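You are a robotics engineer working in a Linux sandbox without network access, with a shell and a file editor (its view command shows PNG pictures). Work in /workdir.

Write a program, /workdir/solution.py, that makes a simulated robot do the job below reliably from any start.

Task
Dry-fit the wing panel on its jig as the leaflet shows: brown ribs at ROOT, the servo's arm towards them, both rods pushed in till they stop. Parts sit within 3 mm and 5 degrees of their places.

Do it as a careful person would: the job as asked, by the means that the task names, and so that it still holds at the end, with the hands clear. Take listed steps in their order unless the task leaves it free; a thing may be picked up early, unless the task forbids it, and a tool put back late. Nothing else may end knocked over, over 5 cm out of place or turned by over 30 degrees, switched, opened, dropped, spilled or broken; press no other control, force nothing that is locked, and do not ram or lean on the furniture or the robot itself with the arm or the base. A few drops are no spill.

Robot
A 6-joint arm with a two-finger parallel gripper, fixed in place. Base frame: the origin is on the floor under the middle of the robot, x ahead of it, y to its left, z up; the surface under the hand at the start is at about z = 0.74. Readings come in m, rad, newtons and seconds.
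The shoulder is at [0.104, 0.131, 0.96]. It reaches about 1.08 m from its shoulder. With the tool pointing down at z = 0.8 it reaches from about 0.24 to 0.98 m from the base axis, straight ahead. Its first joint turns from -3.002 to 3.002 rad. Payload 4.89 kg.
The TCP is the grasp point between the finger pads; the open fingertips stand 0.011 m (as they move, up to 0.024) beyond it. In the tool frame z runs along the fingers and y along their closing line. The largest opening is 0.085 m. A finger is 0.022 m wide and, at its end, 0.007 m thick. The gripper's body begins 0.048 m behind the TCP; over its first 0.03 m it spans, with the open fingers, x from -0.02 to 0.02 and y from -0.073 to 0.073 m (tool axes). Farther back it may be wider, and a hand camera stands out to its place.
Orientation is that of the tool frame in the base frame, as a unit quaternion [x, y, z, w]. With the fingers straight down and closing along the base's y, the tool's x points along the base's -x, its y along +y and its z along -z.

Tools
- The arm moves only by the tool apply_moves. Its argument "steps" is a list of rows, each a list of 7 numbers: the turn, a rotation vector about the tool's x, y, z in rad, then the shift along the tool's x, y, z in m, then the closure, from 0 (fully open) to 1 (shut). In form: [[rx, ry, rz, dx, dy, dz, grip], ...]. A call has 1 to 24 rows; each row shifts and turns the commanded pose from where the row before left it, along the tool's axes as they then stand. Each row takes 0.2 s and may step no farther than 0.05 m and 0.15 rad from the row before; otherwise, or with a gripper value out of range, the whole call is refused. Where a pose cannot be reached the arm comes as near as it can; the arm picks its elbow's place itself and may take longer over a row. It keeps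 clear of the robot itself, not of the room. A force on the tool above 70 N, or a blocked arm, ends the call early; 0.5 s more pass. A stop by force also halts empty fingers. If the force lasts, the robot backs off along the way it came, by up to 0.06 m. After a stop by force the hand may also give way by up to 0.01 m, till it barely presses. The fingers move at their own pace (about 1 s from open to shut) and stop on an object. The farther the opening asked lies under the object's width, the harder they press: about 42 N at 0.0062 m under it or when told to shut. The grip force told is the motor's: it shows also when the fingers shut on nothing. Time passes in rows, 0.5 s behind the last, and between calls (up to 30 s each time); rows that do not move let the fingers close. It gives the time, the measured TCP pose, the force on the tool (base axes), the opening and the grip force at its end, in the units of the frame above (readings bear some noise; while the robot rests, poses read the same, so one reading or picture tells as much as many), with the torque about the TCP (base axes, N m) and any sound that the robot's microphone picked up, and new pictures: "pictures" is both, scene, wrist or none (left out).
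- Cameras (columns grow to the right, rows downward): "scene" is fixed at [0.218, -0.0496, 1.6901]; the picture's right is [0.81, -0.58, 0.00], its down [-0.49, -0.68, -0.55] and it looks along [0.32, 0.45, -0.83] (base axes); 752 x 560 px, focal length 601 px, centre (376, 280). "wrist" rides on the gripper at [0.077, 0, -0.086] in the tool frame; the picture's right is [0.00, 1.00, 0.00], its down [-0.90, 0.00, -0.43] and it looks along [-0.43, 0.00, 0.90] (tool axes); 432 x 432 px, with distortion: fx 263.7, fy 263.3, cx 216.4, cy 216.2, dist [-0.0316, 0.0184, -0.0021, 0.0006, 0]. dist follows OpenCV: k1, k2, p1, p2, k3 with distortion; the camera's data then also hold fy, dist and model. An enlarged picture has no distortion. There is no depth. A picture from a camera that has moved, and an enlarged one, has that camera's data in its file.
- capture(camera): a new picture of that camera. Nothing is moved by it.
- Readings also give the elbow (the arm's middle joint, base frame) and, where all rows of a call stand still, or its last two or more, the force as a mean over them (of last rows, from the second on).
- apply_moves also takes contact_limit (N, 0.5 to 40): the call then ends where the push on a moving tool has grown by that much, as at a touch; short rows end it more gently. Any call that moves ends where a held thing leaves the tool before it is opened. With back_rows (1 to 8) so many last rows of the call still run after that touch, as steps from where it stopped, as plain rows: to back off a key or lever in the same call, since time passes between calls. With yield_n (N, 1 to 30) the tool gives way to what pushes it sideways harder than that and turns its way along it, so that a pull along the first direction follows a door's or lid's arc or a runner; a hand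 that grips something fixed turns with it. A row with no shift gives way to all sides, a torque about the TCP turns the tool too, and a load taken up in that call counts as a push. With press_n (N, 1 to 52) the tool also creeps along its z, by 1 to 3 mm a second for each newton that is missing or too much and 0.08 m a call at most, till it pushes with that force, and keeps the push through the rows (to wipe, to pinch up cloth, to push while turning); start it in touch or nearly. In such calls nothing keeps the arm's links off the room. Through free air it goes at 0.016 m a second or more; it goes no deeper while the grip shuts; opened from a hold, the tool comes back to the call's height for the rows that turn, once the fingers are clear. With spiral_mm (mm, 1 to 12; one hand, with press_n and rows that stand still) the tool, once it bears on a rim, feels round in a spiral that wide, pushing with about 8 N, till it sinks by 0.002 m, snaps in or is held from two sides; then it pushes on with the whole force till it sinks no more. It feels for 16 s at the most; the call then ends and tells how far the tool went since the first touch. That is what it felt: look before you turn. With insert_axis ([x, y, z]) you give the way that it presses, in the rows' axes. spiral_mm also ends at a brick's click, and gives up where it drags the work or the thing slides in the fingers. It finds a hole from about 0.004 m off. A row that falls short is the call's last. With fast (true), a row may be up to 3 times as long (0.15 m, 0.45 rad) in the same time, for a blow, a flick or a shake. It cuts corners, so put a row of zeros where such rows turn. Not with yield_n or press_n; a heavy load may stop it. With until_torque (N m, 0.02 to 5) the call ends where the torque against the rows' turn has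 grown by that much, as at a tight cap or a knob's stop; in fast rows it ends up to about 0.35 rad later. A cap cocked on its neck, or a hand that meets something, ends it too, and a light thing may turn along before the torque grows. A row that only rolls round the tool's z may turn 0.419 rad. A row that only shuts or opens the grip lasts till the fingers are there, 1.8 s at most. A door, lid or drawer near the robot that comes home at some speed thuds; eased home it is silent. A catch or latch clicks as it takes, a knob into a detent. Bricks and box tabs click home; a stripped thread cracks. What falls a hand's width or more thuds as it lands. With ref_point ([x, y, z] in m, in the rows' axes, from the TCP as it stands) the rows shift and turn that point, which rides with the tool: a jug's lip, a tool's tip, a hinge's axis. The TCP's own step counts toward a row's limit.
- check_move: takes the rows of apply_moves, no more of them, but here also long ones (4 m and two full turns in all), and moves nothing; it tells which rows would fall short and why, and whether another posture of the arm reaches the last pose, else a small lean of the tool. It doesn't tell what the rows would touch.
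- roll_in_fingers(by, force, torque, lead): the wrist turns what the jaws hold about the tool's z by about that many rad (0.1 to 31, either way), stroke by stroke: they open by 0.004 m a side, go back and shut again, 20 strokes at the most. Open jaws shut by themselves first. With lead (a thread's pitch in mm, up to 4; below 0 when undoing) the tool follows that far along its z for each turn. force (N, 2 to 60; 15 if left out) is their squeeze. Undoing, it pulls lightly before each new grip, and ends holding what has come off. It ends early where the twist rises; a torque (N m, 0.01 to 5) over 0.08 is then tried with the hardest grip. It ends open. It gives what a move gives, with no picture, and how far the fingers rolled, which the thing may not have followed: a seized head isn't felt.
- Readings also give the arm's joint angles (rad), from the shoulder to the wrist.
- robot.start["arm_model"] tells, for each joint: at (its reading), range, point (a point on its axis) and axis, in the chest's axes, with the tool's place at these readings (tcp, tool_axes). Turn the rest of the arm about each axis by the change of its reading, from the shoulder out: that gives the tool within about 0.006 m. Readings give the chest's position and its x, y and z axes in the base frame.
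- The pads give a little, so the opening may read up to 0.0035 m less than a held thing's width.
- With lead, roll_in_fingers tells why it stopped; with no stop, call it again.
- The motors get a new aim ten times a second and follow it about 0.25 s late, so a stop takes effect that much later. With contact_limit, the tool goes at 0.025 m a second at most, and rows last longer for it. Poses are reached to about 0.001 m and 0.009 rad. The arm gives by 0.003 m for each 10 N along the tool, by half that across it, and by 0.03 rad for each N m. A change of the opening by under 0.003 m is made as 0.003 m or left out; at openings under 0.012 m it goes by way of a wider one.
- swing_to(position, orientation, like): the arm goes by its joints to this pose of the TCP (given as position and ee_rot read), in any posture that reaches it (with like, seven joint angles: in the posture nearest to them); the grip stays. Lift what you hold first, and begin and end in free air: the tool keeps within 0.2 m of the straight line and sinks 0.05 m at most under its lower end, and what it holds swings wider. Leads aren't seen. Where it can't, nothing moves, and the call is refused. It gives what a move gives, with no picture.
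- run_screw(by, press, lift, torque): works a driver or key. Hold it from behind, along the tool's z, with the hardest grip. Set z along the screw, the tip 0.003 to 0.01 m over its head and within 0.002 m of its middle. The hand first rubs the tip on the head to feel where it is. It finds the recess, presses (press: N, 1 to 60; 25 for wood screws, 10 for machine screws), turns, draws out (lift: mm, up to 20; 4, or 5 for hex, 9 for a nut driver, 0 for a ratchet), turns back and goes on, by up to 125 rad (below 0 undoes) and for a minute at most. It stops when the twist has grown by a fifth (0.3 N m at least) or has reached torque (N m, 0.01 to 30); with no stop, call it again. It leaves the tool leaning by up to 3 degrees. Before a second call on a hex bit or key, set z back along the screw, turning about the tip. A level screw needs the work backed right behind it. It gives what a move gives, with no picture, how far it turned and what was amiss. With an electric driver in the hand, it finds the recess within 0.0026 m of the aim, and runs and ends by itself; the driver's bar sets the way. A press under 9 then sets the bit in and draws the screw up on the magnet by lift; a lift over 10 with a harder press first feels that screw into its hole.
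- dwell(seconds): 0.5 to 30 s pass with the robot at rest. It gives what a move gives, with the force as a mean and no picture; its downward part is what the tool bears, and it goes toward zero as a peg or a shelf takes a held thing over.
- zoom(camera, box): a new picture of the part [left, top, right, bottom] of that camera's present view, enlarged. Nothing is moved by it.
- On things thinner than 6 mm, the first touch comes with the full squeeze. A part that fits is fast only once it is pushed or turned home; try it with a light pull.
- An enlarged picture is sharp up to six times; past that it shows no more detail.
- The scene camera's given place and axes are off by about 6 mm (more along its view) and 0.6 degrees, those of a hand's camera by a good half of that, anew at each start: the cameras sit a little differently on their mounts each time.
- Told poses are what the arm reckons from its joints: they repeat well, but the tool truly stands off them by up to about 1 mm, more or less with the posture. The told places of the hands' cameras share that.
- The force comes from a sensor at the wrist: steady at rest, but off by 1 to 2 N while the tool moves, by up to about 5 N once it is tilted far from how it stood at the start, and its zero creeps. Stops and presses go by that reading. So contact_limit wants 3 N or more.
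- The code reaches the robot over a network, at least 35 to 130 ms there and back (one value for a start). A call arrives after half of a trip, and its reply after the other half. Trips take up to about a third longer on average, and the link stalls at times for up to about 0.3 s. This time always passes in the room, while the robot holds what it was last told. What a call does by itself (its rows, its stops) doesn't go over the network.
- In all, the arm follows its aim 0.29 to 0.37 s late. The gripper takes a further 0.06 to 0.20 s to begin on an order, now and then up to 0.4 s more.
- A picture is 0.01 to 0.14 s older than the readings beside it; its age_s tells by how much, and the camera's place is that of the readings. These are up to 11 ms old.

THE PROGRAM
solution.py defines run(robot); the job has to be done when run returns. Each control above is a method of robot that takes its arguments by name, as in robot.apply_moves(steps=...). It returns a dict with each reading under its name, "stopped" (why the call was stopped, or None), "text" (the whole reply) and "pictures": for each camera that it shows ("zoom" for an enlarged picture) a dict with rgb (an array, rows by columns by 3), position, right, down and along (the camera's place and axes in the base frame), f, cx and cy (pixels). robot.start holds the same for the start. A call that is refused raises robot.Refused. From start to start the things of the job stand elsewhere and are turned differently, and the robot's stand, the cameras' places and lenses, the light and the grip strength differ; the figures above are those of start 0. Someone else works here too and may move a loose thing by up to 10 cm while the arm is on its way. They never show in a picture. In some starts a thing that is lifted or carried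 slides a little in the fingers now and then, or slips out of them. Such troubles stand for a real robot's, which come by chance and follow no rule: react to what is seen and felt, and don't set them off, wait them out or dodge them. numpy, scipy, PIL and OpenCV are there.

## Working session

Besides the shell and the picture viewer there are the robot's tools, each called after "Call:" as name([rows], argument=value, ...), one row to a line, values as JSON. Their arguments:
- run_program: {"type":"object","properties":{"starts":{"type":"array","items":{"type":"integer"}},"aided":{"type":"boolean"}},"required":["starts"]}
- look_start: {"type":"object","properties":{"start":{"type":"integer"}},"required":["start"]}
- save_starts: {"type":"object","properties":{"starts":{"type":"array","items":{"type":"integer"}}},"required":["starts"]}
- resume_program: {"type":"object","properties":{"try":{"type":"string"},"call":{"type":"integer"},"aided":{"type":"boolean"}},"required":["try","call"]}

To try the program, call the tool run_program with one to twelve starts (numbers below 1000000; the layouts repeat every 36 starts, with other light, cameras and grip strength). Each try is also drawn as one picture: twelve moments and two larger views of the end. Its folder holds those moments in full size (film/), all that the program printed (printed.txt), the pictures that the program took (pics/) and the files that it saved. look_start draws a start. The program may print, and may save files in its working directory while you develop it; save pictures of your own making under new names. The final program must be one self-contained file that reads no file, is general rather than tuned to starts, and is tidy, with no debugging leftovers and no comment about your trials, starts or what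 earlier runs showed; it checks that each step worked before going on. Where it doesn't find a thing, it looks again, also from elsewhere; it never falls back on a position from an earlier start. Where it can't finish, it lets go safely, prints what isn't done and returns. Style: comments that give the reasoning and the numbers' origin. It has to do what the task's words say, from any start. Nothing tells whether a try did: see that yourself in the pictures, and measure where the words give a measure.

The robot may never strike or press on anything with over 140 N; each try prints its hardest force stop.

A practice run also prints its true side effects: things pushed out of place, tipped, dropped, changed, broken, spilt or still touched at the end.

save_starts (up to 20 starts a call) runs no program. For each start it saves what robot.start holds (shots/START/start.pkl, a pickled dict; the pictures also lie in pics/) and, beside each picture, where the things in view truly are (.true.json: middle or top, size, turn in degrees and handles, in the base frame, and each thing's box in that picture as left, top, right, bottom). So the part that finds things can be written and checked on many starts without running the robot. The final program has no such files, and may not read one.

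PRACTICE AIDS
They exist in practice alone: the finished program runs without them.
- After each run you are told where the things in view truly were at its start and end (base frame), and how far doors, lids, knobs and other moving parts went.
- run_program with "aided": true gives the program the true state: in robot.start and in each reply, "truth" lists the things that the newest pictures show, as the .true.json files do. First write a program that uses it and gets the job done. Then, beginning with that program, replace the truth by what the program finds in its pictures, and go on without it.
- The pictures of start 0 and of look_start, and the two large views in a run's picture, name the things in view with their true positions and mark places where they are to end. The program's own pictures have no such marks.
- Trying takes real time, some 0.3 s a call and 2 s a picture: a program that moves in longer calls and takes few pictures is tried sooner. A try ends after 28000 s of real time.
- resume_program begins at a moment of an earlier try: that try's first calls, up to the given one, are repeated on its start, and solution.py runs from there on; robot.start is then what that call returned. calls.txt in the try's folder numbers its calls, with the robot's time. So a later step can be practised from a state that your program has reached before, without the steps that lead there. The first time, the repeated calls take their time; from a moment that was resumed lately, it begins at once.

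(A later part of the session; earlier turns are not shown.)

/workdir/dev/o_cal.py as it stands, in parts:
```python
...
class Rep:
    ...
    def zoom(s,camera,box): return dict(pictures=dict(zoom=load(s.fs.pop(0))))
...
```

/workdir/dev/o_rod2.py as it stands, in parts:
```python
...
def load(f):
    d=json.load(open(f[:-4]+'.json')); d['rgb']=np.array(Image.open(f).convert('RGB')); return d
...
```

Call:
run_program(starts=[24,25,26,27,28,29,30,31,32,33,34,35], aided=false)

```text
start 24: the program ran to its end; ended at 1289 s after 765 calls; force stops 0; side effects: none; picture: runs/068_start24/film.png
truly, at the start (base frame, m): tip plate middle [0.619, 0.622, 0.766], turned -90.0 degrees; pale rib middle [0.619, 0.767, 0.762], turned -90.0 degrees; pale rib middle [0.619, 0.738, 0.762], turned -90.0 degrees; pale rib middle [0.619, 0.68, 0.762], turned -90.0 degrees; pale rib middle [0.619, 0.651, 0.762], turned -90.0 degrees; pale rib middle [0.619, 0.564, 0.762], turned -90.0 degrees; root rib middle [0.619, 0.709, 0.762], turned -90.0 degrees; root rib middle [0.619, 0.593, 0.762], turned -90.0 degrees; slotted spar middle [0.705, 0.127, 0.747], turned -1.0 degrees; slotted spar middle [0.706, 0.078, 0.759], turned 4.0 degrees; leading edge strip middle [0.694, 0.036, 0.76], turned 0.0 degrees; trailing edge strip middle [0.694, 0.005, 0.758], turned 0.0 degrees; top spar middle [0.694, -0.026, 0.755], turned 0.0 degrees; top spar middle [0.576, -0.14, 0.743], turned 179.0 degrees; wing joiner rod middle [0.767, 0.225, 0.764], turned -90.0 degrees; locating rod middle [0.801, 0.225, 0.763], turned -90.0 degrees
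truly, at the end (base frame, m): tip plate middle [0.626, 0.484, 0.776], turned -90.0 degrees; pale rib middle [0.625, 0.44, 0.772], turned -90.0 degrees; pale rib middle [0.625, 0.396, 0.772], turned -90.0 degrees; pale rib middle [0.626, 0.352, 0.772], turned -90.0 degrees; pale rib middle [0.626, 0.308, 0.772], turned -90.0 degrees; pale rib middle [0.626, 0.264, 0.772], turned -90.0 degrees; root rib middle [0.626, 0.22, 0.772], turned -90.0 degrees; root rib middle [0.626, 0.176, 0.772], turned -90.0 degrees; slotted spar middle [0.593, 0.33, 0.765], turned 90.0 degrees; slotted spar middle [0.653, 0.33, 0.765], turned 90.0 degrees; leading edge strip middle [0.548, 0.33, 0.766], turned -90.0 degrees; trailing edge strip middle [0.703, 0.33, 0.764], turned -90.0 degrees; top spar middle [0.593, 0.326, 0.782], turned -90.0 degrees; top spar middle [0.653, 0.326, 0.777], turned -90.0 degrees; wing joiner rod middle [0.607, 0.197, 0.77], turned 90.0 degrees; locating rod middle [0.67, 0.198, 0.767], turned 90.0 degrees
The wing panel is dry-fitted.

start 25: the program ran to its end; ended at 1330 s after 829 calls; force stops 0; side effects: none; picture: runs/068_start25/film.png
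truly, at the start (base frame, m): tip plate middle [0.569, 0.621, 0.766], turned -90.0 degrees; pale rib middle [0.569, 0.766, 0.762], turned -90.0 degrees; pale rib middle [0.569, 0.737, 0.762], turned -90.0 degrees; pale rib middle [0.569, 0.679, 0.762], turned -90.0 degrees; pale rib middle [0.569, 0.65, 0.762], turned -90.0 degrees; pale rib middle [0.569, 0.563, 0.762], turned -90.0 degrees; root rib middle [0.569, 0.708, 0.762], turned -90.0 degrees; root rib middle [0.569, 0.592, 0.762], turned -90.0 degrees; slotted spar middle [0.63, 0.117, 0.754], turned 3.0 degrees; slotted spar middle [0.655, 0.08, 0.759], turned -2.0 degrees; leading edge strip middle [0.644, 0.036, 0.76], turned 0.0 degrees; trailing edge strip middle [0.644, 0.005, 0.758], turned 0.0 degrees; top spar middle [0.644, -0.026, 0.755], turned 0.0 degrees; top spar middle [0.63, -0.141, 0.743], turned 3.0 degrees; wing joiner rod middle [0.717, 0.225, 0.764], turned -90.0 degrees; locating rod middle [0.751, 0.225, 0.763], turned -90.0 degrees
truly, at the end (base frame, m): tip plate middle [0.576, 0.485, 0.776], turned -90.0 degrees; pale rib middle [0.575, 0.44, 0.772], turned -90.0 degrees; pale rib middle [0.575, 0.396, 0.772], turned -90.0 degrees; pale rib middle [0.575, 0.352, 0.772], turned -90.0 degrees; pale rib middle [0.575, 0.308, 0.772], turned -90.0 degrees; pale rib middle [0.575, 0.264, 0.772], turned -90.0 degrees; root rib middle [0.575, 0.22, 0.772], turned -90.0 degrees; root rib middle [0.575, 0.176, 0.772], turned -90.0 degrees; slotted spar middle [0.543, 0.33, 0.765], turned 90.0 degrees; slotted spar middle [0.603, 0.33, 0.765], turned 90.0 degrees; leading edge strip middle [0.498, 0.33, 0.766], turned -90.0 degrees; trailing edge strip middle [0.653, 0.33, 0.764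], turned -90.0 degrees; top spar middle [0.543, 0.326, 0.782], turned -90.0 degrees; top spar middle [0.603, 0.326, 0.777], turned 90.0 degrees; wing joiner rod middle [0.557, 0.197, 0.77], turned 90.0 degrees; locating rod middle [0.62, 0.198, 0.767], turned 90.0 degrees
Trying again: the pale rib is not between the fingers.
Trying again: the pale rib has turned between the fingers.
The wing panel is dry-fitted.

start 26: the program ran to its end; ended at 1156 s after 732 calls; force stops 0; side effects: none; picture: runs/068_start26/film.png
truly, at the start (base frame, m): tip plate middle [0.619, 0.671, 0.766], turned -90.0 degrees; pale rib middle [0.619, 0.816, 0.762], turned -90.0 degrees; pale rib middle [0.619, 0.787, 0.762], turned -90.0 degrees; pale rib middle [0.619, 0.729, 0.762], turned -90.0 degrees; pale rib middle [0.619, 0.7, 0.762], turned -90.0 degrees; pale rib middle [0.619, 0.613, 0.762], turned -90.0 degrees; root rib middle [0.619, 0.758, 0.762], turned -90.0 degrees; root rib middle [0.619, 0.642, 0.762], turned -90.0 degrees; slotted spar middle [0.729, 0.138, 0.759], turned 1.0 degrees; slotted spar middle [0.694, 0.117, 0.759], turned 0.0 degrees; leading edge strip middle [0.694, 0.086, 0.76], turned 0.0 degrees; trailing edge strip middle [0.694, 0.055, 0.758], turned 0.0 degrees; top spar middle [0.694, 0.024, 0.755], turned 0.0 degrees; top spar middle [0.689, 0.179, 0.743], turned -179.0 degrees; wing joiner rod middle [0.767, 0.275, 0.764], turned -90.0 degrees; locating rod middle [0.801, 0.275, 0.763], turned -90.0 degrees
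truly, at the end (base frame, m): tip plate middle [0.626, 0.534, 0.776], turned -90.0 degrees; pale rib middle [0.626, 0.49, 0.772], turned -90.0 degrees; pale rib middle [0.626, 0.446, 0.772], turned -90.0 degrees; pale rib middle [0.626, 0.402, 0.772], turned -90.0 degrees; pale rib middle [0.626, 0.358, 0.772], turned -90.0 degrees; pale rib middle [0.626, 0.315, 0.772], turned -90.0 degrees; root rib middle [0.626, 0.271, 0.772], turned -90.0 degrees; root rib middle [0.626, 0.226, 0.772], turned -90.0 degrees; slotted spar middle [0.593, 0.38, 0.765], turned 90.0 degrees; slotted spar middle [0.653, 0.38, 0.765], turned 90.0 degrees; leading edge strip middle [0.548, 0.38, 0.766], turned -90.0 degrees; trailing edge strip middle [0.703, 0.38, 0.764], turned -90.0 degrees; top spar middle [0.653, 0.376, 0.777], turned -90.0 degrees; top spar middle [0.593, 0.376, 0.782], turned -90.0 degrees; wing joiner rod middle [0.607, 0.247, 0.77], turned 90.0 degrees; locating rod middle [0.671, 0.248, 0.767], turned 90.0 degrees
The wing panel is dry-fitted.

start 27: the program ran to its end; ended at 1137 s after 682 calls; force stops 0; side effects: none; picture: runs/068_start27/film.png
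truly, at the start (base frame, m): tip plate middle [0.569, 0.672, 0.766], turned -90.0 degrees; pale rib middle [0.569, 0.817, 0.762], turned -90.0 degrees; pale rib middle [0.569, 0.788, 0.762], turned -90.0 degrees; pale rib middle [0.569, 0.73, 0.762], turned -90.0 degrees; pale rib middle [0.569, 0.701, 0.762], turned -90.0 degrees; pale rib middle [0.569, 0.614, 0.762], turned -90.0 degrees; root rib middle [0.569, 0.759, 0.762], turned -90.0 degrees; root rib middle [0.569, 0.643, 0.762], turned -90.0 degrees; slotted spar middle [0.629, 0.18, 0.747], turned -2.0 degrees; slotted spar middle [0.657, 0.13, 0.759], turned -1.0 degrees; leading edge strip middle [0.644, 0.086, 0.76], turned 0.0 degrees; trailing edge strip middle [0.677, -0.08, 0.746], turned 4.0 degrees; top spar middle [0.644, 0.024, 0.755], turned 0.0 degrees; top spar middle [0.641, -0.02, 0.755], turned 5.0 degrees; wing joiner rod middle [0.717, 0.275, 0.764], turned -90.0 degrees; locating rod middle [0.751, 0.275, 0.763], turned -90.0 degrees
truly, at the end (base frame, m): tip plate middle [0.576, 0.534, 0.776], turned -90.0 degrees; pale rib middle [0.575, 0.49, 0.772], turned -90.0 degrees; pale rib middle [0.575, 0.446, 0.772], turned -90.0 degrees; pale rib middle [0.575, 0.402, 0.772], turned -90.0 degrees; pale rib middle [0.575, 0.358, 0.772], turned -90.0 degrees; pale rib middle [0.575, 0.315, 0.772], turned -90.0 degrees; root rib middle [0.575, 0.271, 0.772], turned -89.0 degrees; root rib middle [0.575, 0.227, 0.772], turned -90.0 degrees; slotted spar middle [0.543, 0.381, 0.765], turned 90.0 degrees; slotted spar middle [0.603, 0.381, 0.765], turned 90.0 degrees; leading edge strip middle [0.498, 0.38, 0.766], turned -90.0 degrees; trailing edge strip middle [0.652, 0.381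, 0.764], turned -90.0 degrees; top spar middle [0.543, 0.376, 0.782], turned -90.0 degrees; top spar middle [0.603, 0.376, 0.777], turned -90.0 degrees; wing joiner rod middle [0.556, 0.248, 0.77], turned -90.0 degrees; locating rod middle [0.619, 0.248, 0.767], turned 90.0 degrees
The wing panel is dry-fitted.

start 28: the program ran to its end; ended at 1351 s after 829 calls; force stops 0; side effects: none; picture: runs/068_start28/film.png
truly, at the start (base frame, m): tip plate middle [0.569, 0.672, 0.766], turned -90.0 degrees; pale rib middle [0.569, 0.817, 0.762], turned -90.0 degrees; pale rib middle [0.569, 0.788, 0.762], turned -90.0 degrees; pale rib middle [0.569, 0.73, 0.762], turned -90.0 degrees; pale rib middle [0.569, 0.701, 0.762], turned -90.0 degrees; pale rib middle [0.569, 0.614, 0.762], turned -90.0 degrees; root rib middle [0.569, 0.759, 0.762], turned -90.0 degrees; root rib middle [0.569, 0.643, 0.762], turned -90.0 degrees; slotted spar middle [0.644, 0.148, 0.759], turned 0.0 degrees; slotted spar middle [0.644, 0.117, 0.759], turned 0.0 degrees; leading edge strip middle [0.644, 0.086, 0.76], turned 0.0 degrees; trailing edge strip middle [0.644, 0.055, 0.758], turned 0.0 degrees; top spar middle [0.624, 0.172, 0.749], turned 178.0 degrees; top spar middle [0.603, 0.03, 0.751], turned 176.0 degrees; wing joiner rod middle [0.717, 0.275, 0.764], turned -90.0 degrees; locating rod middle [0.751, 0.275, 0.763], turned -90.0 degrees
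truly, at the end (base frame, m): tip plate middle [0.575, 0.534, 0.776], turned -90.0 degrees; pale rib middle [0.575, 0.49, 0.772], turned -90.0 degrees; pale rib middle [0.575, 0.446, 0.772], turned -90.0 degrees; pale rib middle [0.575, 0.402, 0.772], turned -90.0 degrees; pale rib middle [0.576, 0.358, 0.772], turned -90.0 degrees; pale rib middle [0.576, 0.315, 0.772], turned -90.0 degrees; root rib middle [0.576, 0.271, 0.772], turned -90.0 degrees; root rib middle [0.576, 0.227, 0.772], turned -90.0 degrees; slotted spar middle [0.543, 0.381, 0.765], turned 90.0 degrees; slotted spar middle [0.603, 0.381, 0.765], turned 90.0 degrees; leading edge strip middle [0.498, 0.381, 0.766], turned -90.0 degrees; trailing edge strip middle [0.653, 0.381, 0.764], turned -90.0 degrees; top spar middle [0.543, 0.376, 0.782], turned 90.0 degrees; top spar middle [0.603, 0.375, 0.777], turned -90.0 degrees; wing joiner rod middle [0.557, 0.247, 0.77], turned 91.0 degrees; locating rod middle [0.62, 0.248, 0.767], turned 90.0 degrees
Trying again: the brown rib will not go into its place.
The wing panel is dry-fitted.

start 29: the program ran to its end; ended at 1146 s after 706 calls; force stops 0; side effects: none; picture: runs/068_start29/film.png
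truly, at the start (base frame, m): tip plate middle [0.569, 0.671, 0.766], turned -90.0 degrees; pale rib middle [0.569, 0.816, 0.762], turned -90.0 degrees; pale rib middle [0.569, 0.787, 0.762], turned -90.0 degrees; pale rib middle [0.569, 0.729, 0.762], turned -90.0 degrees; pale rib middle [0.569, 0.7, 0.762], turned -90.0 degrees; pale rib middle [0.569, 0.613, 0.762], turned -90.0 degrees; root rib middle [0.569, 0.758, 0.762], turned -90.0 degrees; root rib middle [0.569, 0.642, 0.762], turned -90.0 degrees; slotted spar middle [0.644, 0.148, 0.759], turned 0.0 degrees; slotted spar middle [0.644, 0.117, 0.759], turned 0.0 degrees; leading edge strip middle [0.644, 0.086, 0.76], turned 0.0 degrees; trailing edge strip middle [0.644, 0.055, 0.758], turned 0.0 degrees; top spar middle [0.644, 0.024, 0.755], turned 0.0 degrees; top spar middle [0.542, -0.096, 0.743], turned -3.0 degrees; wing joiner rod middle [0.717, 0.275, 0.764], turned -90.0 degrees; locating rod middle [0.751, 0.275, 0.763], turned -90.0 degrees
truly, at the end (base frame, m): tip plate middle [0.576, 0.534, 0.776], turned -90.0 degrees; pale rib middle [0.576, 0.49, 0.772], turned -90.0 degrees; pale rib middle [0.576, 0.446, 0.772], turned -90.0 degrees; pale rib middle [0.576, 0.402, 0.772], turned -90.0 degrees; pale rib middle [0.576, 0.358, 0.772], turned -90.0 degrees; pale rib middle [0.575, 0.315, 0.772], turned -90.0 degrees; root rib middle [0.576, 0.27, 0.772], turned -90.0 degrees; root rib middle [0.576, 0.226, 0.772], turned -90.0 degrees; slotted spar middle [0.543, 0.38, 0.765], turned 90.0 degrees; slotted spar middle [0.603, 0.38, 0.765], turned 90.0 degrees; leading edge strip middle [0.498, 0.38, 0.766], turned -90.0 degrees; trailing edge strip middle [0.653, 0.38, 0.764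], turned -90.0 degrees; top spar middle [0.543, 0.375, 0.782], turned -90.0 degrees; top spar middle [0.603, 0.376, 0.777], turned 90.0 degrees; wing joiner rod middle [0.557, 0.247, 0.77], turned -90.0 degrees; locating rod middle [0.62, 0.248, 0.767], turned 90.0 degrees
The wing panel is dry-fitted.

start 30: the program ran to its end; ended at 1175 s after 743 calls; force stops 0; side effects: none; picture: runs/068_start30/film.png
truly, at the start (base frame, m): tip plate middle [0.569, 0.671, 0.766], turned -90.0 degrees; pale rib middle [0.569, 0.816, 0.762], turned -90.0 degrees; pale rib middle [0.569, 0.787, 0.762], turned -90.0 degrees; pale rib middle [0.569, 0.729, 0.762], turned -90.0 degrees; pale rib middle [0.569, 0.7, 0.762], turned -90.0 degrees; pale rib middle [0.569, 0.613, 0.762], turned -90.0 degrees; root rib middle [0.569, 0.758, 0.762], turned -90.0 degrees; root rib middle [0.569, 0.642, 0.762], turned -90.0 degrees; slotted spar middle [0.637, 0.168, 0.759], turned 0.0 degrees; slotted spar middle [0.65, 0.132, 0.759], turned 0.0 degrees; leading edge strip middle [0.644, 0.086, 0.76], turned 0.0 degrees; trailing edge strip middle [0.644, 0.055, 0.758], turned 0.0 degrees; top spar middle [0.644, 0.024, 0.755], turned 0.0 degrees; top spar middle [0.571, -0.07, 0.743], turned -174.0 degrees; wing joiner rod middle [0.717, 0.275, 0.764], turned -90.0 degrees; locating rod middle [0.751, 0.275, 0.763], turned -90.0 degrees
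truly, at the end (base frame, m): tip plate middle [0.576, 0.534, 0.776], turned -90.0 degrees; pale rib middle [0.576, 0.49, 0.772], turned -90.0 degrees; pale rib middle [0.576, 0.446, 0.772], turned -90.0 degrees; pale rib middle [0.576, 0.402, 0.772], turned -90.0 degrees; pale rib middle [0.576, 0.358, 0.772], turned -90.0 degrees; pale rib middle [0.576, 0.315, 0.772], turned -90.0 degrees; root rib middle [0.576, 0.271, 0.772], turned -90.0 degrees; root rib middle [0.576, 0.226, 0.772], turned -90.0 degrees; slotted spar middle [0.543, 0.38, 0.765], turned 90.0 degrees; slotted spar middle [0.603, 0.38, 0.765], turned 90.0 degrees; leading edge strip middle [0.498, 0.38, 0.766], turned -90.0 degrees; trailing edge strip middle [0.653, 0.38, 0.764], turned -90.0 degrees; top spar middle [0.543, 0.376, 0.782], turned -90.0 degrees; top spar middle [0.603, 0.376, 0.777], turned 90.0 degrees; wing joiner rod middle [0.557, 0.247, 0.77], turned 90.0 degrees; locating rod middle [0.62, 0.248, 0.767], turned 90.0 degrees
The wing panel is dry-fitted.

start 31: the program ran to its end; ended at 1085 s after 705 calls; force stops 0; side effects: none; picture: runs/068_start31/film.png
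truly, at the start (base frame, m): tip plate middle [0.569, 0.671, 0.766], turned -90.0 degrees; pale rib middle [0.569, 0.816, 0.762], turned -90.0 degrees; pale rib middle [0.569, 0.787, 0.762], turned -90.0 degrees; pale rib middle [0.569, 0.729, 0.762], turned -90.0 degrees; pale rib middle [0.569, 0.7, 0.762], turned -90.0 degrees; pale rib middle [0.569, 0.613, 0.762], turned -90.0 degrees; root rib middle [0.569, 0.758, 0.762], turned -90.0 degrees; root rib middle [0.569, 0.642, 0.762], turned -90.0 degrees; slotted spar middle [0.684, 0.166, 0.755], turned 176.0 degrees; slotted spar middle [0.644, 0.117, 0.759], turned 0.0 degrees; leading edge strip middle [0.644, 0.086, 0.76], turned 0.0 degrees; trailing edge strip middle [0.578, -0.073, 0.746], turned -175.0 degrees; top spar middle [0.644, 0.024, 0.755], turned 0.0 degrees; top spar middle [0.644, -0.007, 0.755], turned 0.0 degrees; wing joiner rod middle [0.717, 0.275, 0.764], turned -90.0 degrees; locating rod middle [0.751, 0.275, 0.763], turned -90.0 degrees
truly, at the end (base frame, m): tip plate middle [0.576, 0.534, 0.776], turned -90.0 degrees; pale rib middle [0.576, 0.49, 0.772], turned -90.0 degrees; pale rib middle [0.576, 0.446, 0.772], turned -90.0 degrees; pale rib middle [0.576, 0.402, 0.772], turned -90.0 degrees; pale rib middle [0.576, 0.358, 0.772], turned -90.0 degrees; pale rib middle [0.575, 0.315, 0.772], turned -90.0 degrees; root rib middle [0.575, 0.27, 0.772], turned -90.0 degrees; root rib middle [0.575, 0.226, 0.772], turned -90.0 degrees; slotted spar middle [0.543, 0.38, 0.765], turned -90.0 degrees; slotted spar middle [0.603, 0.38, 0.765], turned 90.0 degrees; leading edge strip middle [0.498, 0.38, 0.766], turned -90.0 degrees; trailing edge strip middle [0.653, 0.38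, 0.764], turned -90.0 degrees; top spar middle [0.543, 0.375, 0.782], turned -90.0 degrees; top spar middle [0.603, 0.375, 0.777], turned -90.0 degrees; wing joiner rod middle [0.556, 0.247, 0.77], turned -90.0 degrees; locating rod middle [0.619, 0.248, 0.767], turned 90.0 degrees
The wing panel is dry-fitted.

start 32: the program ran to its end; ended at 1266 s after 836 calls; force stops 0; side effects: none; picture: runs/068_start32/film.png
truly, at the start (base frame, m): tip plate middle [0.569, 0.622, 0.766], turned -90.0 degrees; pale rib middle [0.569, 0.767, 0.762], turned -90.0 degrees; pale rib middle [0.569, 0.738, 0.762], turned -90.0 degrees; pale rib middle [0.569, 0.68, 0.762], turned -90.0 degrees; pale rib middle [0.569, 0.651, 0.762], turned -90.0 degrees; pale rib middle [0.569, 0.564, 0.762], turned -90.0 degrees; root rib middle [0.569, 0.709, 0.762], turned -90.0 degrees; root rib middle [0.569, 0.593, 0.762], turned -90.0 degrees; slotted spar middle [0.66, 0.108, 0.759], turned -5.0 degrees; slotted spar middle [0.644, 0.067, 0.759], turned 0.0 degrees; leading edge strip middle [0.644, 0.036, 0.76], turned 0.0 degrees; trailing edge strip middle [0.644, 0.005, 0.758], turned 0.0 degrees; top spar middle [0.644, -0.026, 0.755], turned 0.0 degrees; top spar middle [0.646, -0.096, 0.743], turned -5.0 degrees; wing joiner rod middle [0.717, 0.225, 0.764], turned -90.0 degrees; locating rod middle [0.751, 0.225, 0.763], turned -90.0 degrees
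truly, at the end (base frame, m): tip plate middle [0.575, 0.485, 0.776], turned -90.0 degrees; pale rib middle [0.575, 0.44, 0.772], turned -90.0 degrees; pale rib middle [0.575, 0.396, 0.772], turned -90.0 degrees; pale rib middle [0.575, 0.352, 0.772], turned -90.0 degrees; pale rib middle [0.575, 0.308, 0.772], turned -90.0 degrees; pale rib middle [0.575, 0.265, 0.772], turned -90.0 degrees; root rib middle [0.576, 0.221, 0.772], turned -89.0 degrees; root rib middle [0.576, 0.177, 0.772], turned -90.0 degrees; slotted spar middle [0.543, 0.331, 0.765], turned 90.0 degrees; slotted spar middle [0.603, 0.331, 0.765], turned 90.0 degrees; leading edge strip middle [0.498, 0.331, 0.766], turned -90.0 degrees; trailing edge strip middle [0.653, 0.331, 0.764], turned -90.0 degrees; top spar middle [0.543, 0.326, 0.782], turned -90.0 degrees; top spar middle [0.603, 0.325, 0.777], turned 90.0 degrees; wing joiner rod middle [0.557, 0.197, 0.77], turned 90.0 degrees; locating rod middle [0.62, 0.198, 0.767], turned -90.0 degrees
Trying again: the slotted spar is not between the fingers.
Trying again: the steel rod is stuck.
The wing panel is dry-fitted.

start 33: the program ran to its end; ended at 1178 s after 717 calls; force stops 0; side effects: none; picture: runs/068_start33/film.png
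truly, at the start (base frame, m): tip plate middle [0.619, 0.621, 0.766], turned -90.0 degrees; pale rib middle [0.619, 0.766, 0.762], turned -90.0 degrees; pale rib middle [0.619, 0.737, 0.762], turned -90.0 degrees; pale rib middle [0.619, 0.679, 0.762], turned -90.0 degrees; pale rib middle [0.619, 0.65, 0.762], turned -90.0 degrees; pale rib middle [0.619, 0.563, 0.762], turned -90.0 degrees; root rib middle [0.619, 0.708, 0.762], turned -90.0 degrees; root rib middle [0.619, 0.592, 0.762], turned -90.0 degrees; slotted spar middle [0.678, 0.13, 0.747], turned -2.0 degrees; slotted spar middle [0.683, 0.078, 0.759], turned -4.0 degrees; leading edge strip middle [0.694, 0.036, 0.76], turned 0.0 degrees; trailing edge strip middle [0.694, 0.005, 0.758], turned 0.0 degrees; top spar middle [0.641, -0.14, 0.743], turned -2.0 degrees; top spar middle [0.7, -0.105, 0.743], turned 1.0 degrees; wing joiner rod middle [0.767, 0.225, 0.764], turned -90.0 degrees; locating rod middle [0.801, 0.225, 0.763], turned -90.0 degrees
truly, at the end (base frame, m): tip plate middle [0.626, 0.484, 0.776], turned -90.0 degrees; pale rib middle [0.625, 0.44, 0.772], turned -90.0 degrees; pale rib middle [0.625, 0.396, 0.772], turned -90.0 degrees; pale rib middle [0.626, 0.352, 0.772], turned -90.0 degrees; pale rib middle [0.626, 0.308, 0.772], turned -90.0 degrees; pale rib middle [0.626, 0.265, 0.772], turned -90.0 degrees; root rib middle [0.626, 0.221, 0.772], turned -90.0 degrees; root rib middle [0.626, 0.176, 0.772], turned -90.0 degrees; slotted spar middle [0.593, 0.33, 0.765], turned 90.0 degrees; slotted spar middle [0.653, 0.33, 0.765], turned 90.0 degrees; leading edge strip middle [0.548, 0.33, 0.766], turned -90.0 degrees; trailing edge strip middle [0.703, 0.33, 0.764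], turned -90.0 degrees; top spar middle [0.653, 0.325, 0.777], turned 90.0 degrees; top spar middle [0.593, 0.325, 0.782], turned 90.0 degrees; wing joiner rod middle [0.607, 0.197, 0.77], turned 90.0 degrees; locating rod middle [0.671, 0.198, 0.767], turned 90.0 degrees
The wing panel is dry-fitted.

start 34: the program ran to its end; ended at 1076 s after 686 calls; force stops 0; side effects: none; picture: runs/068_start34/film.png
truly, at the start (base frame, m): tip plate middle [0.619, 0.671, 0.766], turned -90.0 degrees; pale rib middle [0.619, 0.816, 0.762], turned -90.0 degrees; pale rib middle [0.619, 0.787, 0.762], turned -90.0 degrees; pale rib middle [0.619, 0.729, 0.762], turned -90.0 degrees; pale rib middle [0.619, 0.7, 0.762], turned -90.0 degrees; pale rib middle [0.619, 0.613, 0.762], turned -90.0 degrees; root rib middle [0.619, 0.758, 0.762], turned -90.0 degrees; root rib middle [0.619, 0.642, 0.762], turned -90.0 degrees; slotted spar middle [0.688, 0.166, 0.759], turned 2.0 degrees; slotted spar middle [0.613, -0.056, 0.747], turned -179.0 degrees; leading edge strip middle [0.694, 0.086, 0.76], turned 0.0 degrees; trailing edge strip middle [0.694, 0.055, 0.758], turned 0.0 degrees; top spar middle [0.694, 0.024, 0.755], turned 0.0 degrees; top spar middle [0.694, -0.007, 0.755], turned 0.0 degrees; wing joiner rod middle [0.767, 0.275, 0.764], turned -90.0 degrees; locating rod middle [0.801, 0.275, 0.763], turned -90.0 degrees
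truly, at the end (base frame, m): tip plate middle [0.626, 0.534, 0.776], turned -90.0 degrees; pale rib middle [0.626, 0.49, 0.772], turned -90.0 degrees; pale rib middle [0.626, 0.446, 0.772], turned -90.0 degrees; pale rib middle [0.626, 0.402, 0.772], turned -90.0 degrees; pale rib middle [0.626, 0.358, 0.772], turned -90.0 degrees; pale rib middle [0.625, 0.315, 0.772], turned -90.0 degrees; root rib middle [0.625, 0.271, 0.772], turned -90.0 degrees; root rib middle [0.625, 0.226, 0.772], turned -90.0 degrees; slotted spar middle [0.593, 0.38, 0.765], turned 90.0 degrees; slotted spar middle [0.653, 0.38, 0.765], turned -90.0 degrees; leading edge strip middle [0.548, 0.38, 0.766], turned -90.0 degrees; trailing edge strip middle [0.703, 0.38, 0.764], turned -90.0 degrees; top spar middle [0.593, 0.376, 0.782], turned -90.0 degrees; top spar middle [0.653, 0.376, 0.777], turned -90.0 degrees; wing joiner rod middle [0.607, 0.247, 0.77], turned 90.0 degrees; locating rod middle [0.67, 0.248, 0.767], turned 90.0 degrees
The wing panel is dry-fitted.

start 35: the program ran to its end; ended at 1154 s after 703 calls; force stops 0; side effects: none; picture: runs/068_start35/film.png
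truly, at the start (base frame, m): tip plate middle [0.569, 0.672, 0.766], turned -90.0 degrees; pale rib middle [0.569, 0.817, 0.762], turned -90.0 degrees; pale rib middle [0.569, 0.788, 0.762], turned -90.0 degrees; pale rib middle [0.569, 0.73, 0.762], turned -90.0 degrees; pale rib middle [0.569, 0.701, 0.762], turned -90.0 degrees; pale rib middle [0.569, 0.614, 0.762], turned -90.0 degrees; root rib middle [0.569, 0.759, 0.762], turned -90.0 degrees; root rib middle [0.569, 0.643, 0.762], turned -90.0 degrees; slotted spar middle [0.547, 0.164, 0.758], turned -2.0 degrees; slotted spar middle [0.653, 0.131, 0.759], turned -1.0 degrees; leading edge strip middle [0.644, 0.086, 0.76], turned 0.0 degrees; trailing edge strip middle [0.644, 0.055, 0.758], turned 0.0 degrees; top spar middle [0.644, 0.024, 0.755], turned 0.0 degrees; top spar middle [0.593, -0.054, 0.743], turned 6.0 degrees; wing joiner rod middle [0.717, 0.275, 0.764], turned -90.0 degrees; locating rod middle [0.751, 0.275, 0.763], turned -90.0 degrees
truly, at the end (base frame, m): tip plate middle [0.576, 0.534, 0.776], turned -90.0 degrees; pale rib middle [0.576, 0.49, 0.772], turned -90.0 degrees; pale rib middle [0.576, 0.446, 0.772], turned -90.0 degrees; pale rib middle [0.576, 0.402, 0.772], turned -90.0 degrees; pale rib middle [0.576, 0.358, 0.772], turned -90.0 degrees; pale rib middle [0.576, 0.315, 0.772], turned -90.0 degrees; root rib middle [0.576, 0.271, 0.772], turned -90.0 degrees; root rib middle [0.576, 0.226, 0.772], turned -90.0 degrees; slotted spar middle [0.543, 0.38, 0.765], turned 90.0 degrees; slotted spar middle [0.603, 0.38, 0.765], turned 90.0 degrees; leading edge strip middle [0.498, 0.38, 0.766], turned -90.0 degrees; trailing edge strip middle [0.653, 0.38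, 0.764], turned -90.0 degrees; top spar middle [0.543, 0.376, 0.782], turned -90.0 degrees; top spar middle [0.603, 0.375, 0.777], turned -90.0 degrees; wing joiner rod middle [0.557, 0.247, 0.77], turned 91.0 degrees; locating rod middle [0.62, 0.248, 0.767], turned 90.0 degrees
The wing panel is dry-fitted.
```

```bash
cd /workdir; cp solution.py /tmp/solution_068.py; cp -r src /tmp/src_068; ls runs/068_start24/film; python3 - <<'EOF'
from PIL import Image, ImageDraw
import glob
ims=[]
for s in range(24,36):
    f=Image.open(f'runs/068_start{s}/film.png'); w,h=f.size
    c=f.crop((w-520,600,w-120,1000)).convert('RGB'); ImageDraw.Draw(c).text((4,4),str(s),fill='white'); ims.append(c)
M=Image.new('RGB',(1600,1200))
for i,c in enumerate(ims): M.paste(c,(400*(i%4),400*(i//4)))
M.save('/tmp/ends.png')
EOF
```

```text
00_0s.png
01_34s.png
02_102s.png
03_148s.png
04_208s.png
05_293s.png
06_455s.png
07_632s.png
08_782s.png
09_916s.png
10_1135s.png
11_1289s.png
```

View /tmp/ends.png

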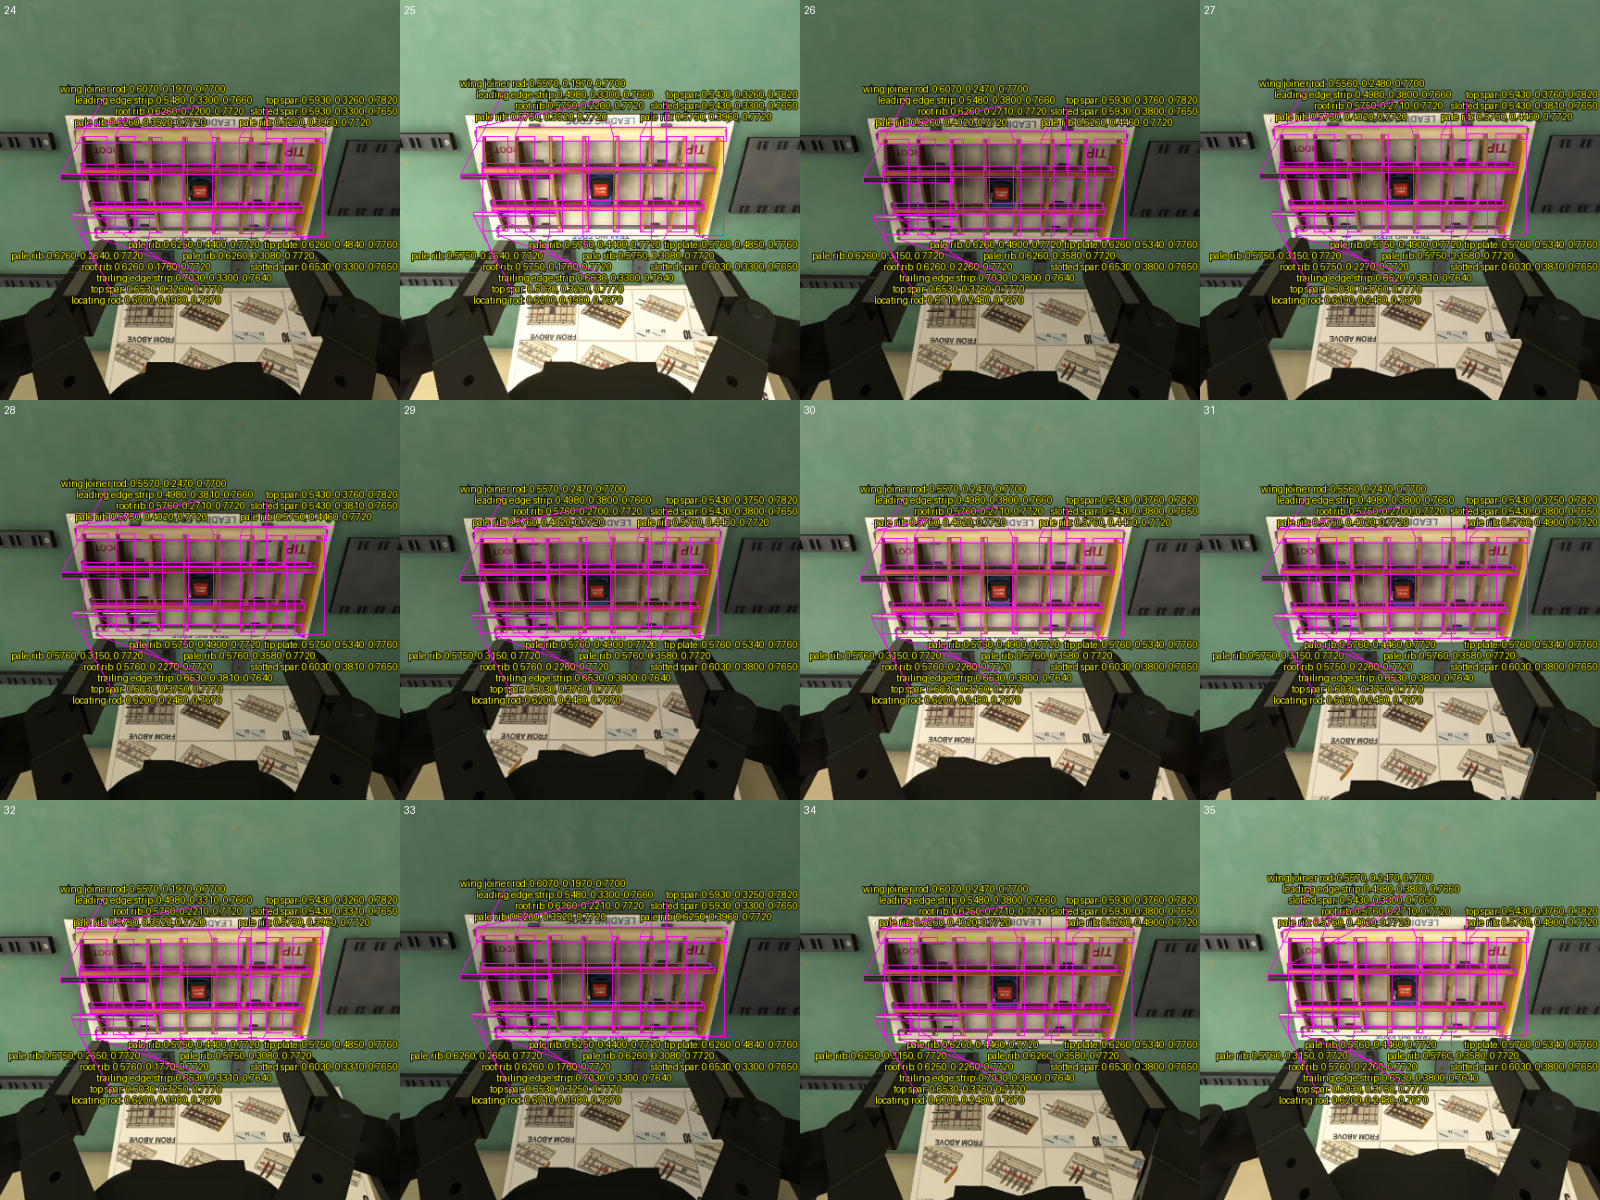

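```bash
cd /workdir; cat > dev/servo_ends.py <<'EOF'
"""Montage of the last close look at the servo. usage: servo_ends.py out.png run dirs (jig from 'jigs' dict)"""
import sys,glob,json,numpy as np
from PIL import Image, ImageDraw
def tiles(d,J,yaw=0):
    R=np.array([[np.cos(yaw),-np.sin(yaw),0],[np.sin(yaw),np.cos(yaw),0],[0,0,1]])
    P=np.array([*J,0.790]); P=P+R@[-0.002,0,0]
    fs=sorted(glob.glob(d+'/pics/*zoom.png'),key=lambda f:int(f.split('/')[-1].split('_')[0]))[::-1]
    out=[]
    for f in fs[:60]:
        c=json.load(open(f[:-4]+'.json'))
        def pr(p):
            v=p-c['position']; return np.array([c['cx'],c['cy']])+c['f']*np.array([v@c['right'],v@c['down']])/(v@c['along'])
        im=Image.open(f).convert('RGB'); u=pr(P)
        if c['f']>900 and np.abs(u-np.array(im.size)/2).max()<0.2*im.size[0]:
            im=im.point(lambda v:int(255*(v/255)**.75))
            dr=ImageDraw.Draw(im); a=pr(P+R@[0,-0.022,0]); b=pr(P+R@[0,-0.032,0]); dr.line([*a,*b],fill='lime',width=3); dr.text(tuple(b),'ROOT',fill='lime'); dr.text((4,4),d[-8:],fill='white')
            out.append(im.resize((300,300)))
        if len(out)==1: break
    return out
if __name__=='__main__':
    ims=[]
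    for a in sys.argv[2:]:
        d,x,y,*w=a.split(','); ims+=tiles(d,(float(x)/1000,float(y)/1000),np.radians(float(w[0])) if w else 0)
    M=Image.new('RGB',(1200,300*((len(ims)+3)//4)))
    for i,c in enumerate(ims): M.paste(c,(300*(i%4),300*(i//4)))
    M.save(sys.argv[1])
EOF
r=runs/068_start; python3 dev/servo_ends.py /tmp/servos.png ${r}24,625,330 ${r}25,575,330 ${r}26,625,380 ${r}27,575,380 ${r}28,575,380 ${r}29,575,380 ${r}30,575,380 ${r}31,575,380 ${r}32,575,330 ${r}33,625,330 ${r}34,625,380 ${r}35,575,380
```

```text
(no output)
```

View /tmp/servos.png

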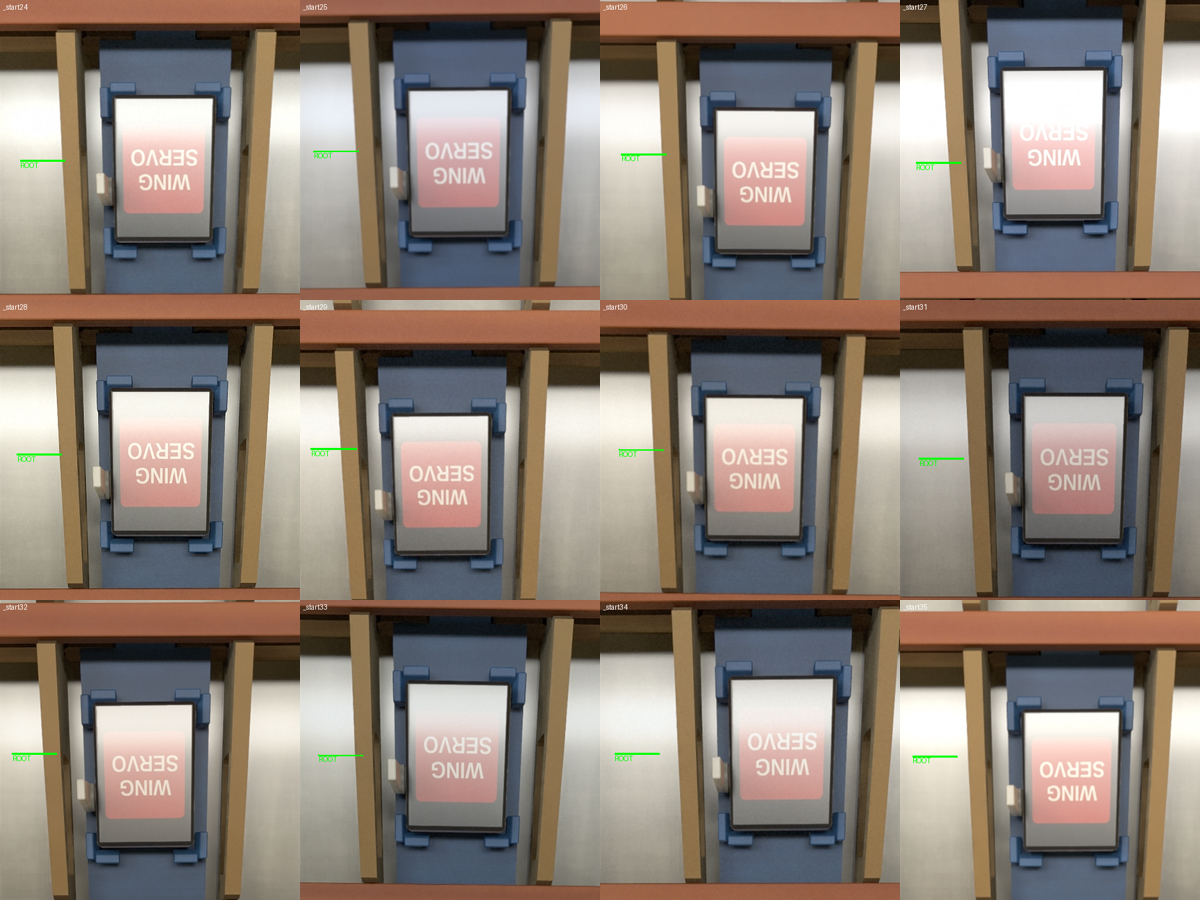

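```bash
cd /workdir; cat runs/068_start32/printed.txt; tail -135 runs/068_start32/calls.txt | awk '{printf "%s:%s:%s ", $1,$2,substr($4,1,4)} END{print ""}'; python3 - <<'EOF'
import glob,json,numpy as np
fs=sorted(glob.glob('runs/068_start32/pics/*.png'),key=lambda f:int(f.split('/')[-1].split('_')[0]))
for f in fs[-60:]:
    c=json.load(open(f[:-4]+'.json')); print(f.split('/')[-1],np.round(np.array(c['position'])*1000),round(c['f']))
EOF
```

```text
Trying again: the slotted spar is not between the fingers.
Trying again: the steel rod is stuck.
The wing panel is dry-fitted.
702:1035.8:capt 703:1037.1:appl 704:1037.1:capt 705:1040.6:appl 706:1040.6:capt 707:1041.9:appl 708:1044.0:appl 709:1048.0:appl 710:1050.0:appl 711:1050.0:zoom 712:1050.1:zoom 713:1052.6:appl 714:1052.6:zoom 715:1052.7:zoom 716:1055.3:appl 717:1055.3:zoom 718:1057.8:appl 719:1057.8:zoom 720:1060.9:appl 721:1064.9:appl 722:1065.0:capt 723:1067.1:appl 724:1070.3:appl 725:1070.4:capt 726:1072.0:appl 727:1074.2:appl 728:1079.7:appl 729:1081.2:appl 730:1083.8:appl 731:1083.8:zoom 732:1083.9:capt 733:1085.4:appl 734:1085.4:capt 735:1090.8:appl 736:1096.1:appl 737:1096.1:capt 738:1097.4:appl 739:1099.4:appl 740:1100.8:appl 741:1102.9:appl 742:1105.7:appl 743:1111.4:appl 744:1115.0:appl 745:1117.0:appl 746:1121.1:appl 747:1123.4:appl 748:1123.5:zoom 749:1125.9:appl 750:1126.0:zoom 751:1128.6:appl 752:1128.6:zoom 753:1130.8:appl 754:1130.9:zoom 755:1133.5:appl 756:1133.5:zoom 757:1135.8:appl 758:1135.8:zoom 759:1138.3:appl 760:1142.3:appl 761:1142.4:capt 762:1144.6:appl 763:1147.7:appl 764:1147.7:capt 765:1148.9:appl 766:1150.2:appl 767:1151.5:appl 768:1153.5:appl 769:1154.7:appl 770:1158.7:appl 771:1160.8:appl 772:1160.9:zoom 773:1163.1:appl 774:1163.2:zoom 775:1165.5:appl 776:1169.5:appl 777:1169.5:capt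 778:1171.8:appl 779:1174.8:appl 780:1174.9:capt 781:1176.3:appl 782:1178.5:appl 783:1181.0:appl 784:1183.8:appl 785:1183.9:zoom 786:1183.9:capt 787:1185.4:appl 788:1185.4:capt 789:1190.9:appl 790:1196.1:appl 791:1196.2:capt 792:1197.6:appl 793:1199.6:appl 794:1200.8:appl 795:1202.9:appl 796:1205.7:appl 797:1211.1:appl 798:1214.8:appl 799:1216.8:appl 800:1220.8:appl 801:1223.1:appl 802:1223.1:zoom 803:1225.6:appl 804:1225.6:zoom 805:1228.8:appl 806:1228.8:zoom 807:1231.2:appl 808:1231.3:zoom 809:1235.5:appl 810:1235.5:zoom 811:1238.0:appl 812:1238.0:zoom 813:1238.1:zoom 814:1242.2:appl 815:1242.3:zoom 816:1242.3:zoom 817:1244.8:appl 818:1244.8:zoom 819:1244.9:zoom 820:1247.3:appl 821:1247.4:zoom 822:1247.4:zoom 823:1249.8:appl 824:1249.9:zoom 825:1250.0:zoom 826:1253.0:appl 827:1253.0:zoom 828:1255.5:appl 829:1255.5:zoom 830:1257.9:appl 831:1258.0:zoom 832:1260.4:appl 833:1260.4:zoom 834:1261.8:appl 835:1264.8:appl 836:1265.8:appl 
734_zoom.png [ 570.  326. 1031.] 520
735_zoom.png [ 570.  326. 1031.] 521
737_zoom.png [659.  22. 965.] 593
738_zoom.png [659.  22. 965.] 594
740_zoom.png [ 646. -122.  993.] 520
741_zoom.png [ 646. -122.  993.] 521
744_wrist.png [531. -85. 896.] 264
747_wrist.png [532. -85. 852.] 264
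752_zoom.png [603. 209. 904.] 513
753_wrist.png [603. 209. 904.] 264
755_wrist.png [605. 210. 896.] 264
757_wrist.png [604. 210. 897.] 264
759_wrist.png [604. 210. 886.] 264
765_zoom.png [486. 325. 998.] 592
766_zoom.png [486. 325. 998.] 594
768_zoom.png [ 630.  324. 1026.] 520
769_zoom.png [ 630.  324. 1026.] 521
771_zoom.png [617. 226. 950.] 533
773_zoom.png [737. 225. 974.] 468
776_wrist.png [719. 176. 916.] 264
779_wrist.png [719. 176. 871.] 264
785_zoom.png [558. 156. 886.] 513
786_wrist.png [558. 156. 886.] 264
788_wrist.png [557. 156. 878.] 264
791_wrist.png [557. 225. 879.] 264
803_zoom.png [459. 199. 955.] 530
805_zoom.png [580. 198. 980.] 468
807_zoom.png [654. 224. 949.] 535
809_zoom.png [757. 219. 973.] 469
811_zoom.png [654. 243. 949.] 535
813_zoom.png [757. 236. 973.] 469
816_wrist.png [752. 188. 916.] 264
819_wrist.png [752. 188. 870.] 264
827_zoom.png [653. 242. 949.] 535
829_zoom.png [757. 235. 973.] 469
833_wrist.png [752. 143. 917.] 264
836_wrist.png [752. 142. 871.] 264
841_zoom.png [620.   2. 883.] 513
842_wrist.png [620.   2. 883.] 264
844_wrist.png [620.   3. 875.] 264
847_wrist.png [621.  71. 875.] 264
858_zoom.png [522. 199. 953.] 536
860_zoom.png [642. 199. 976.] 469
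863_zoom.png [475. 329. 970.] 1219
865_zoom.png [596. 328. 993.] 1113
867_zoom.png [575. 388. 963.] 448
869_zoom.png [575. 507. 985.] 772
870_zoom.png [575. 507. 985.] 772
872_zoom.png [ 427.  327. 1003.] 590
873_zoom.png [ 427.  327. 1003.] 592
875_zoom.png [ 570.  326. 1031.] 520
876_zoom.png [ 570.  326. 1031.] 521
878_zoom.png [487. 326. 998.] 591
879_zoom.png [487. 326. 998.] 592
881_zoom.png [ 631.  326. 1026.] 520
882_zoom.png [ 631.  326. 1026.] 521
884_zoom.png [460. 202. 957.] 533
886_zoom.png [580. 200. 980.] 468
888_zoom.png [524. 202. 953.] 534
890_zoom.png [643. 200. 976.] 469
```

```bash
cd /workdir; python3 - <<'EOF'
from PIL import Image, ImageDraw
n=['807_zoom','809_zoom','811_zoom','813_zoom','816_wrist','819_wrist','827_zoom','829_zoom','833_wrist','836_wrist','841_zoom','842_wrist']
M=Image.new('RGB',(1600,1200))
for i,k in enumerate(n):
    im=Image.open(f'runs/068_start32/pics/{k}.png').convert('RGB').resize((400,400)); ImageDraw.Draw(im).text((4,4),k,fill='yellow'); M.paste(im,(400*(i%4),400*(i//4)))
M.save('/tmp/m.png')
EOF
```

```text
(no output)
```

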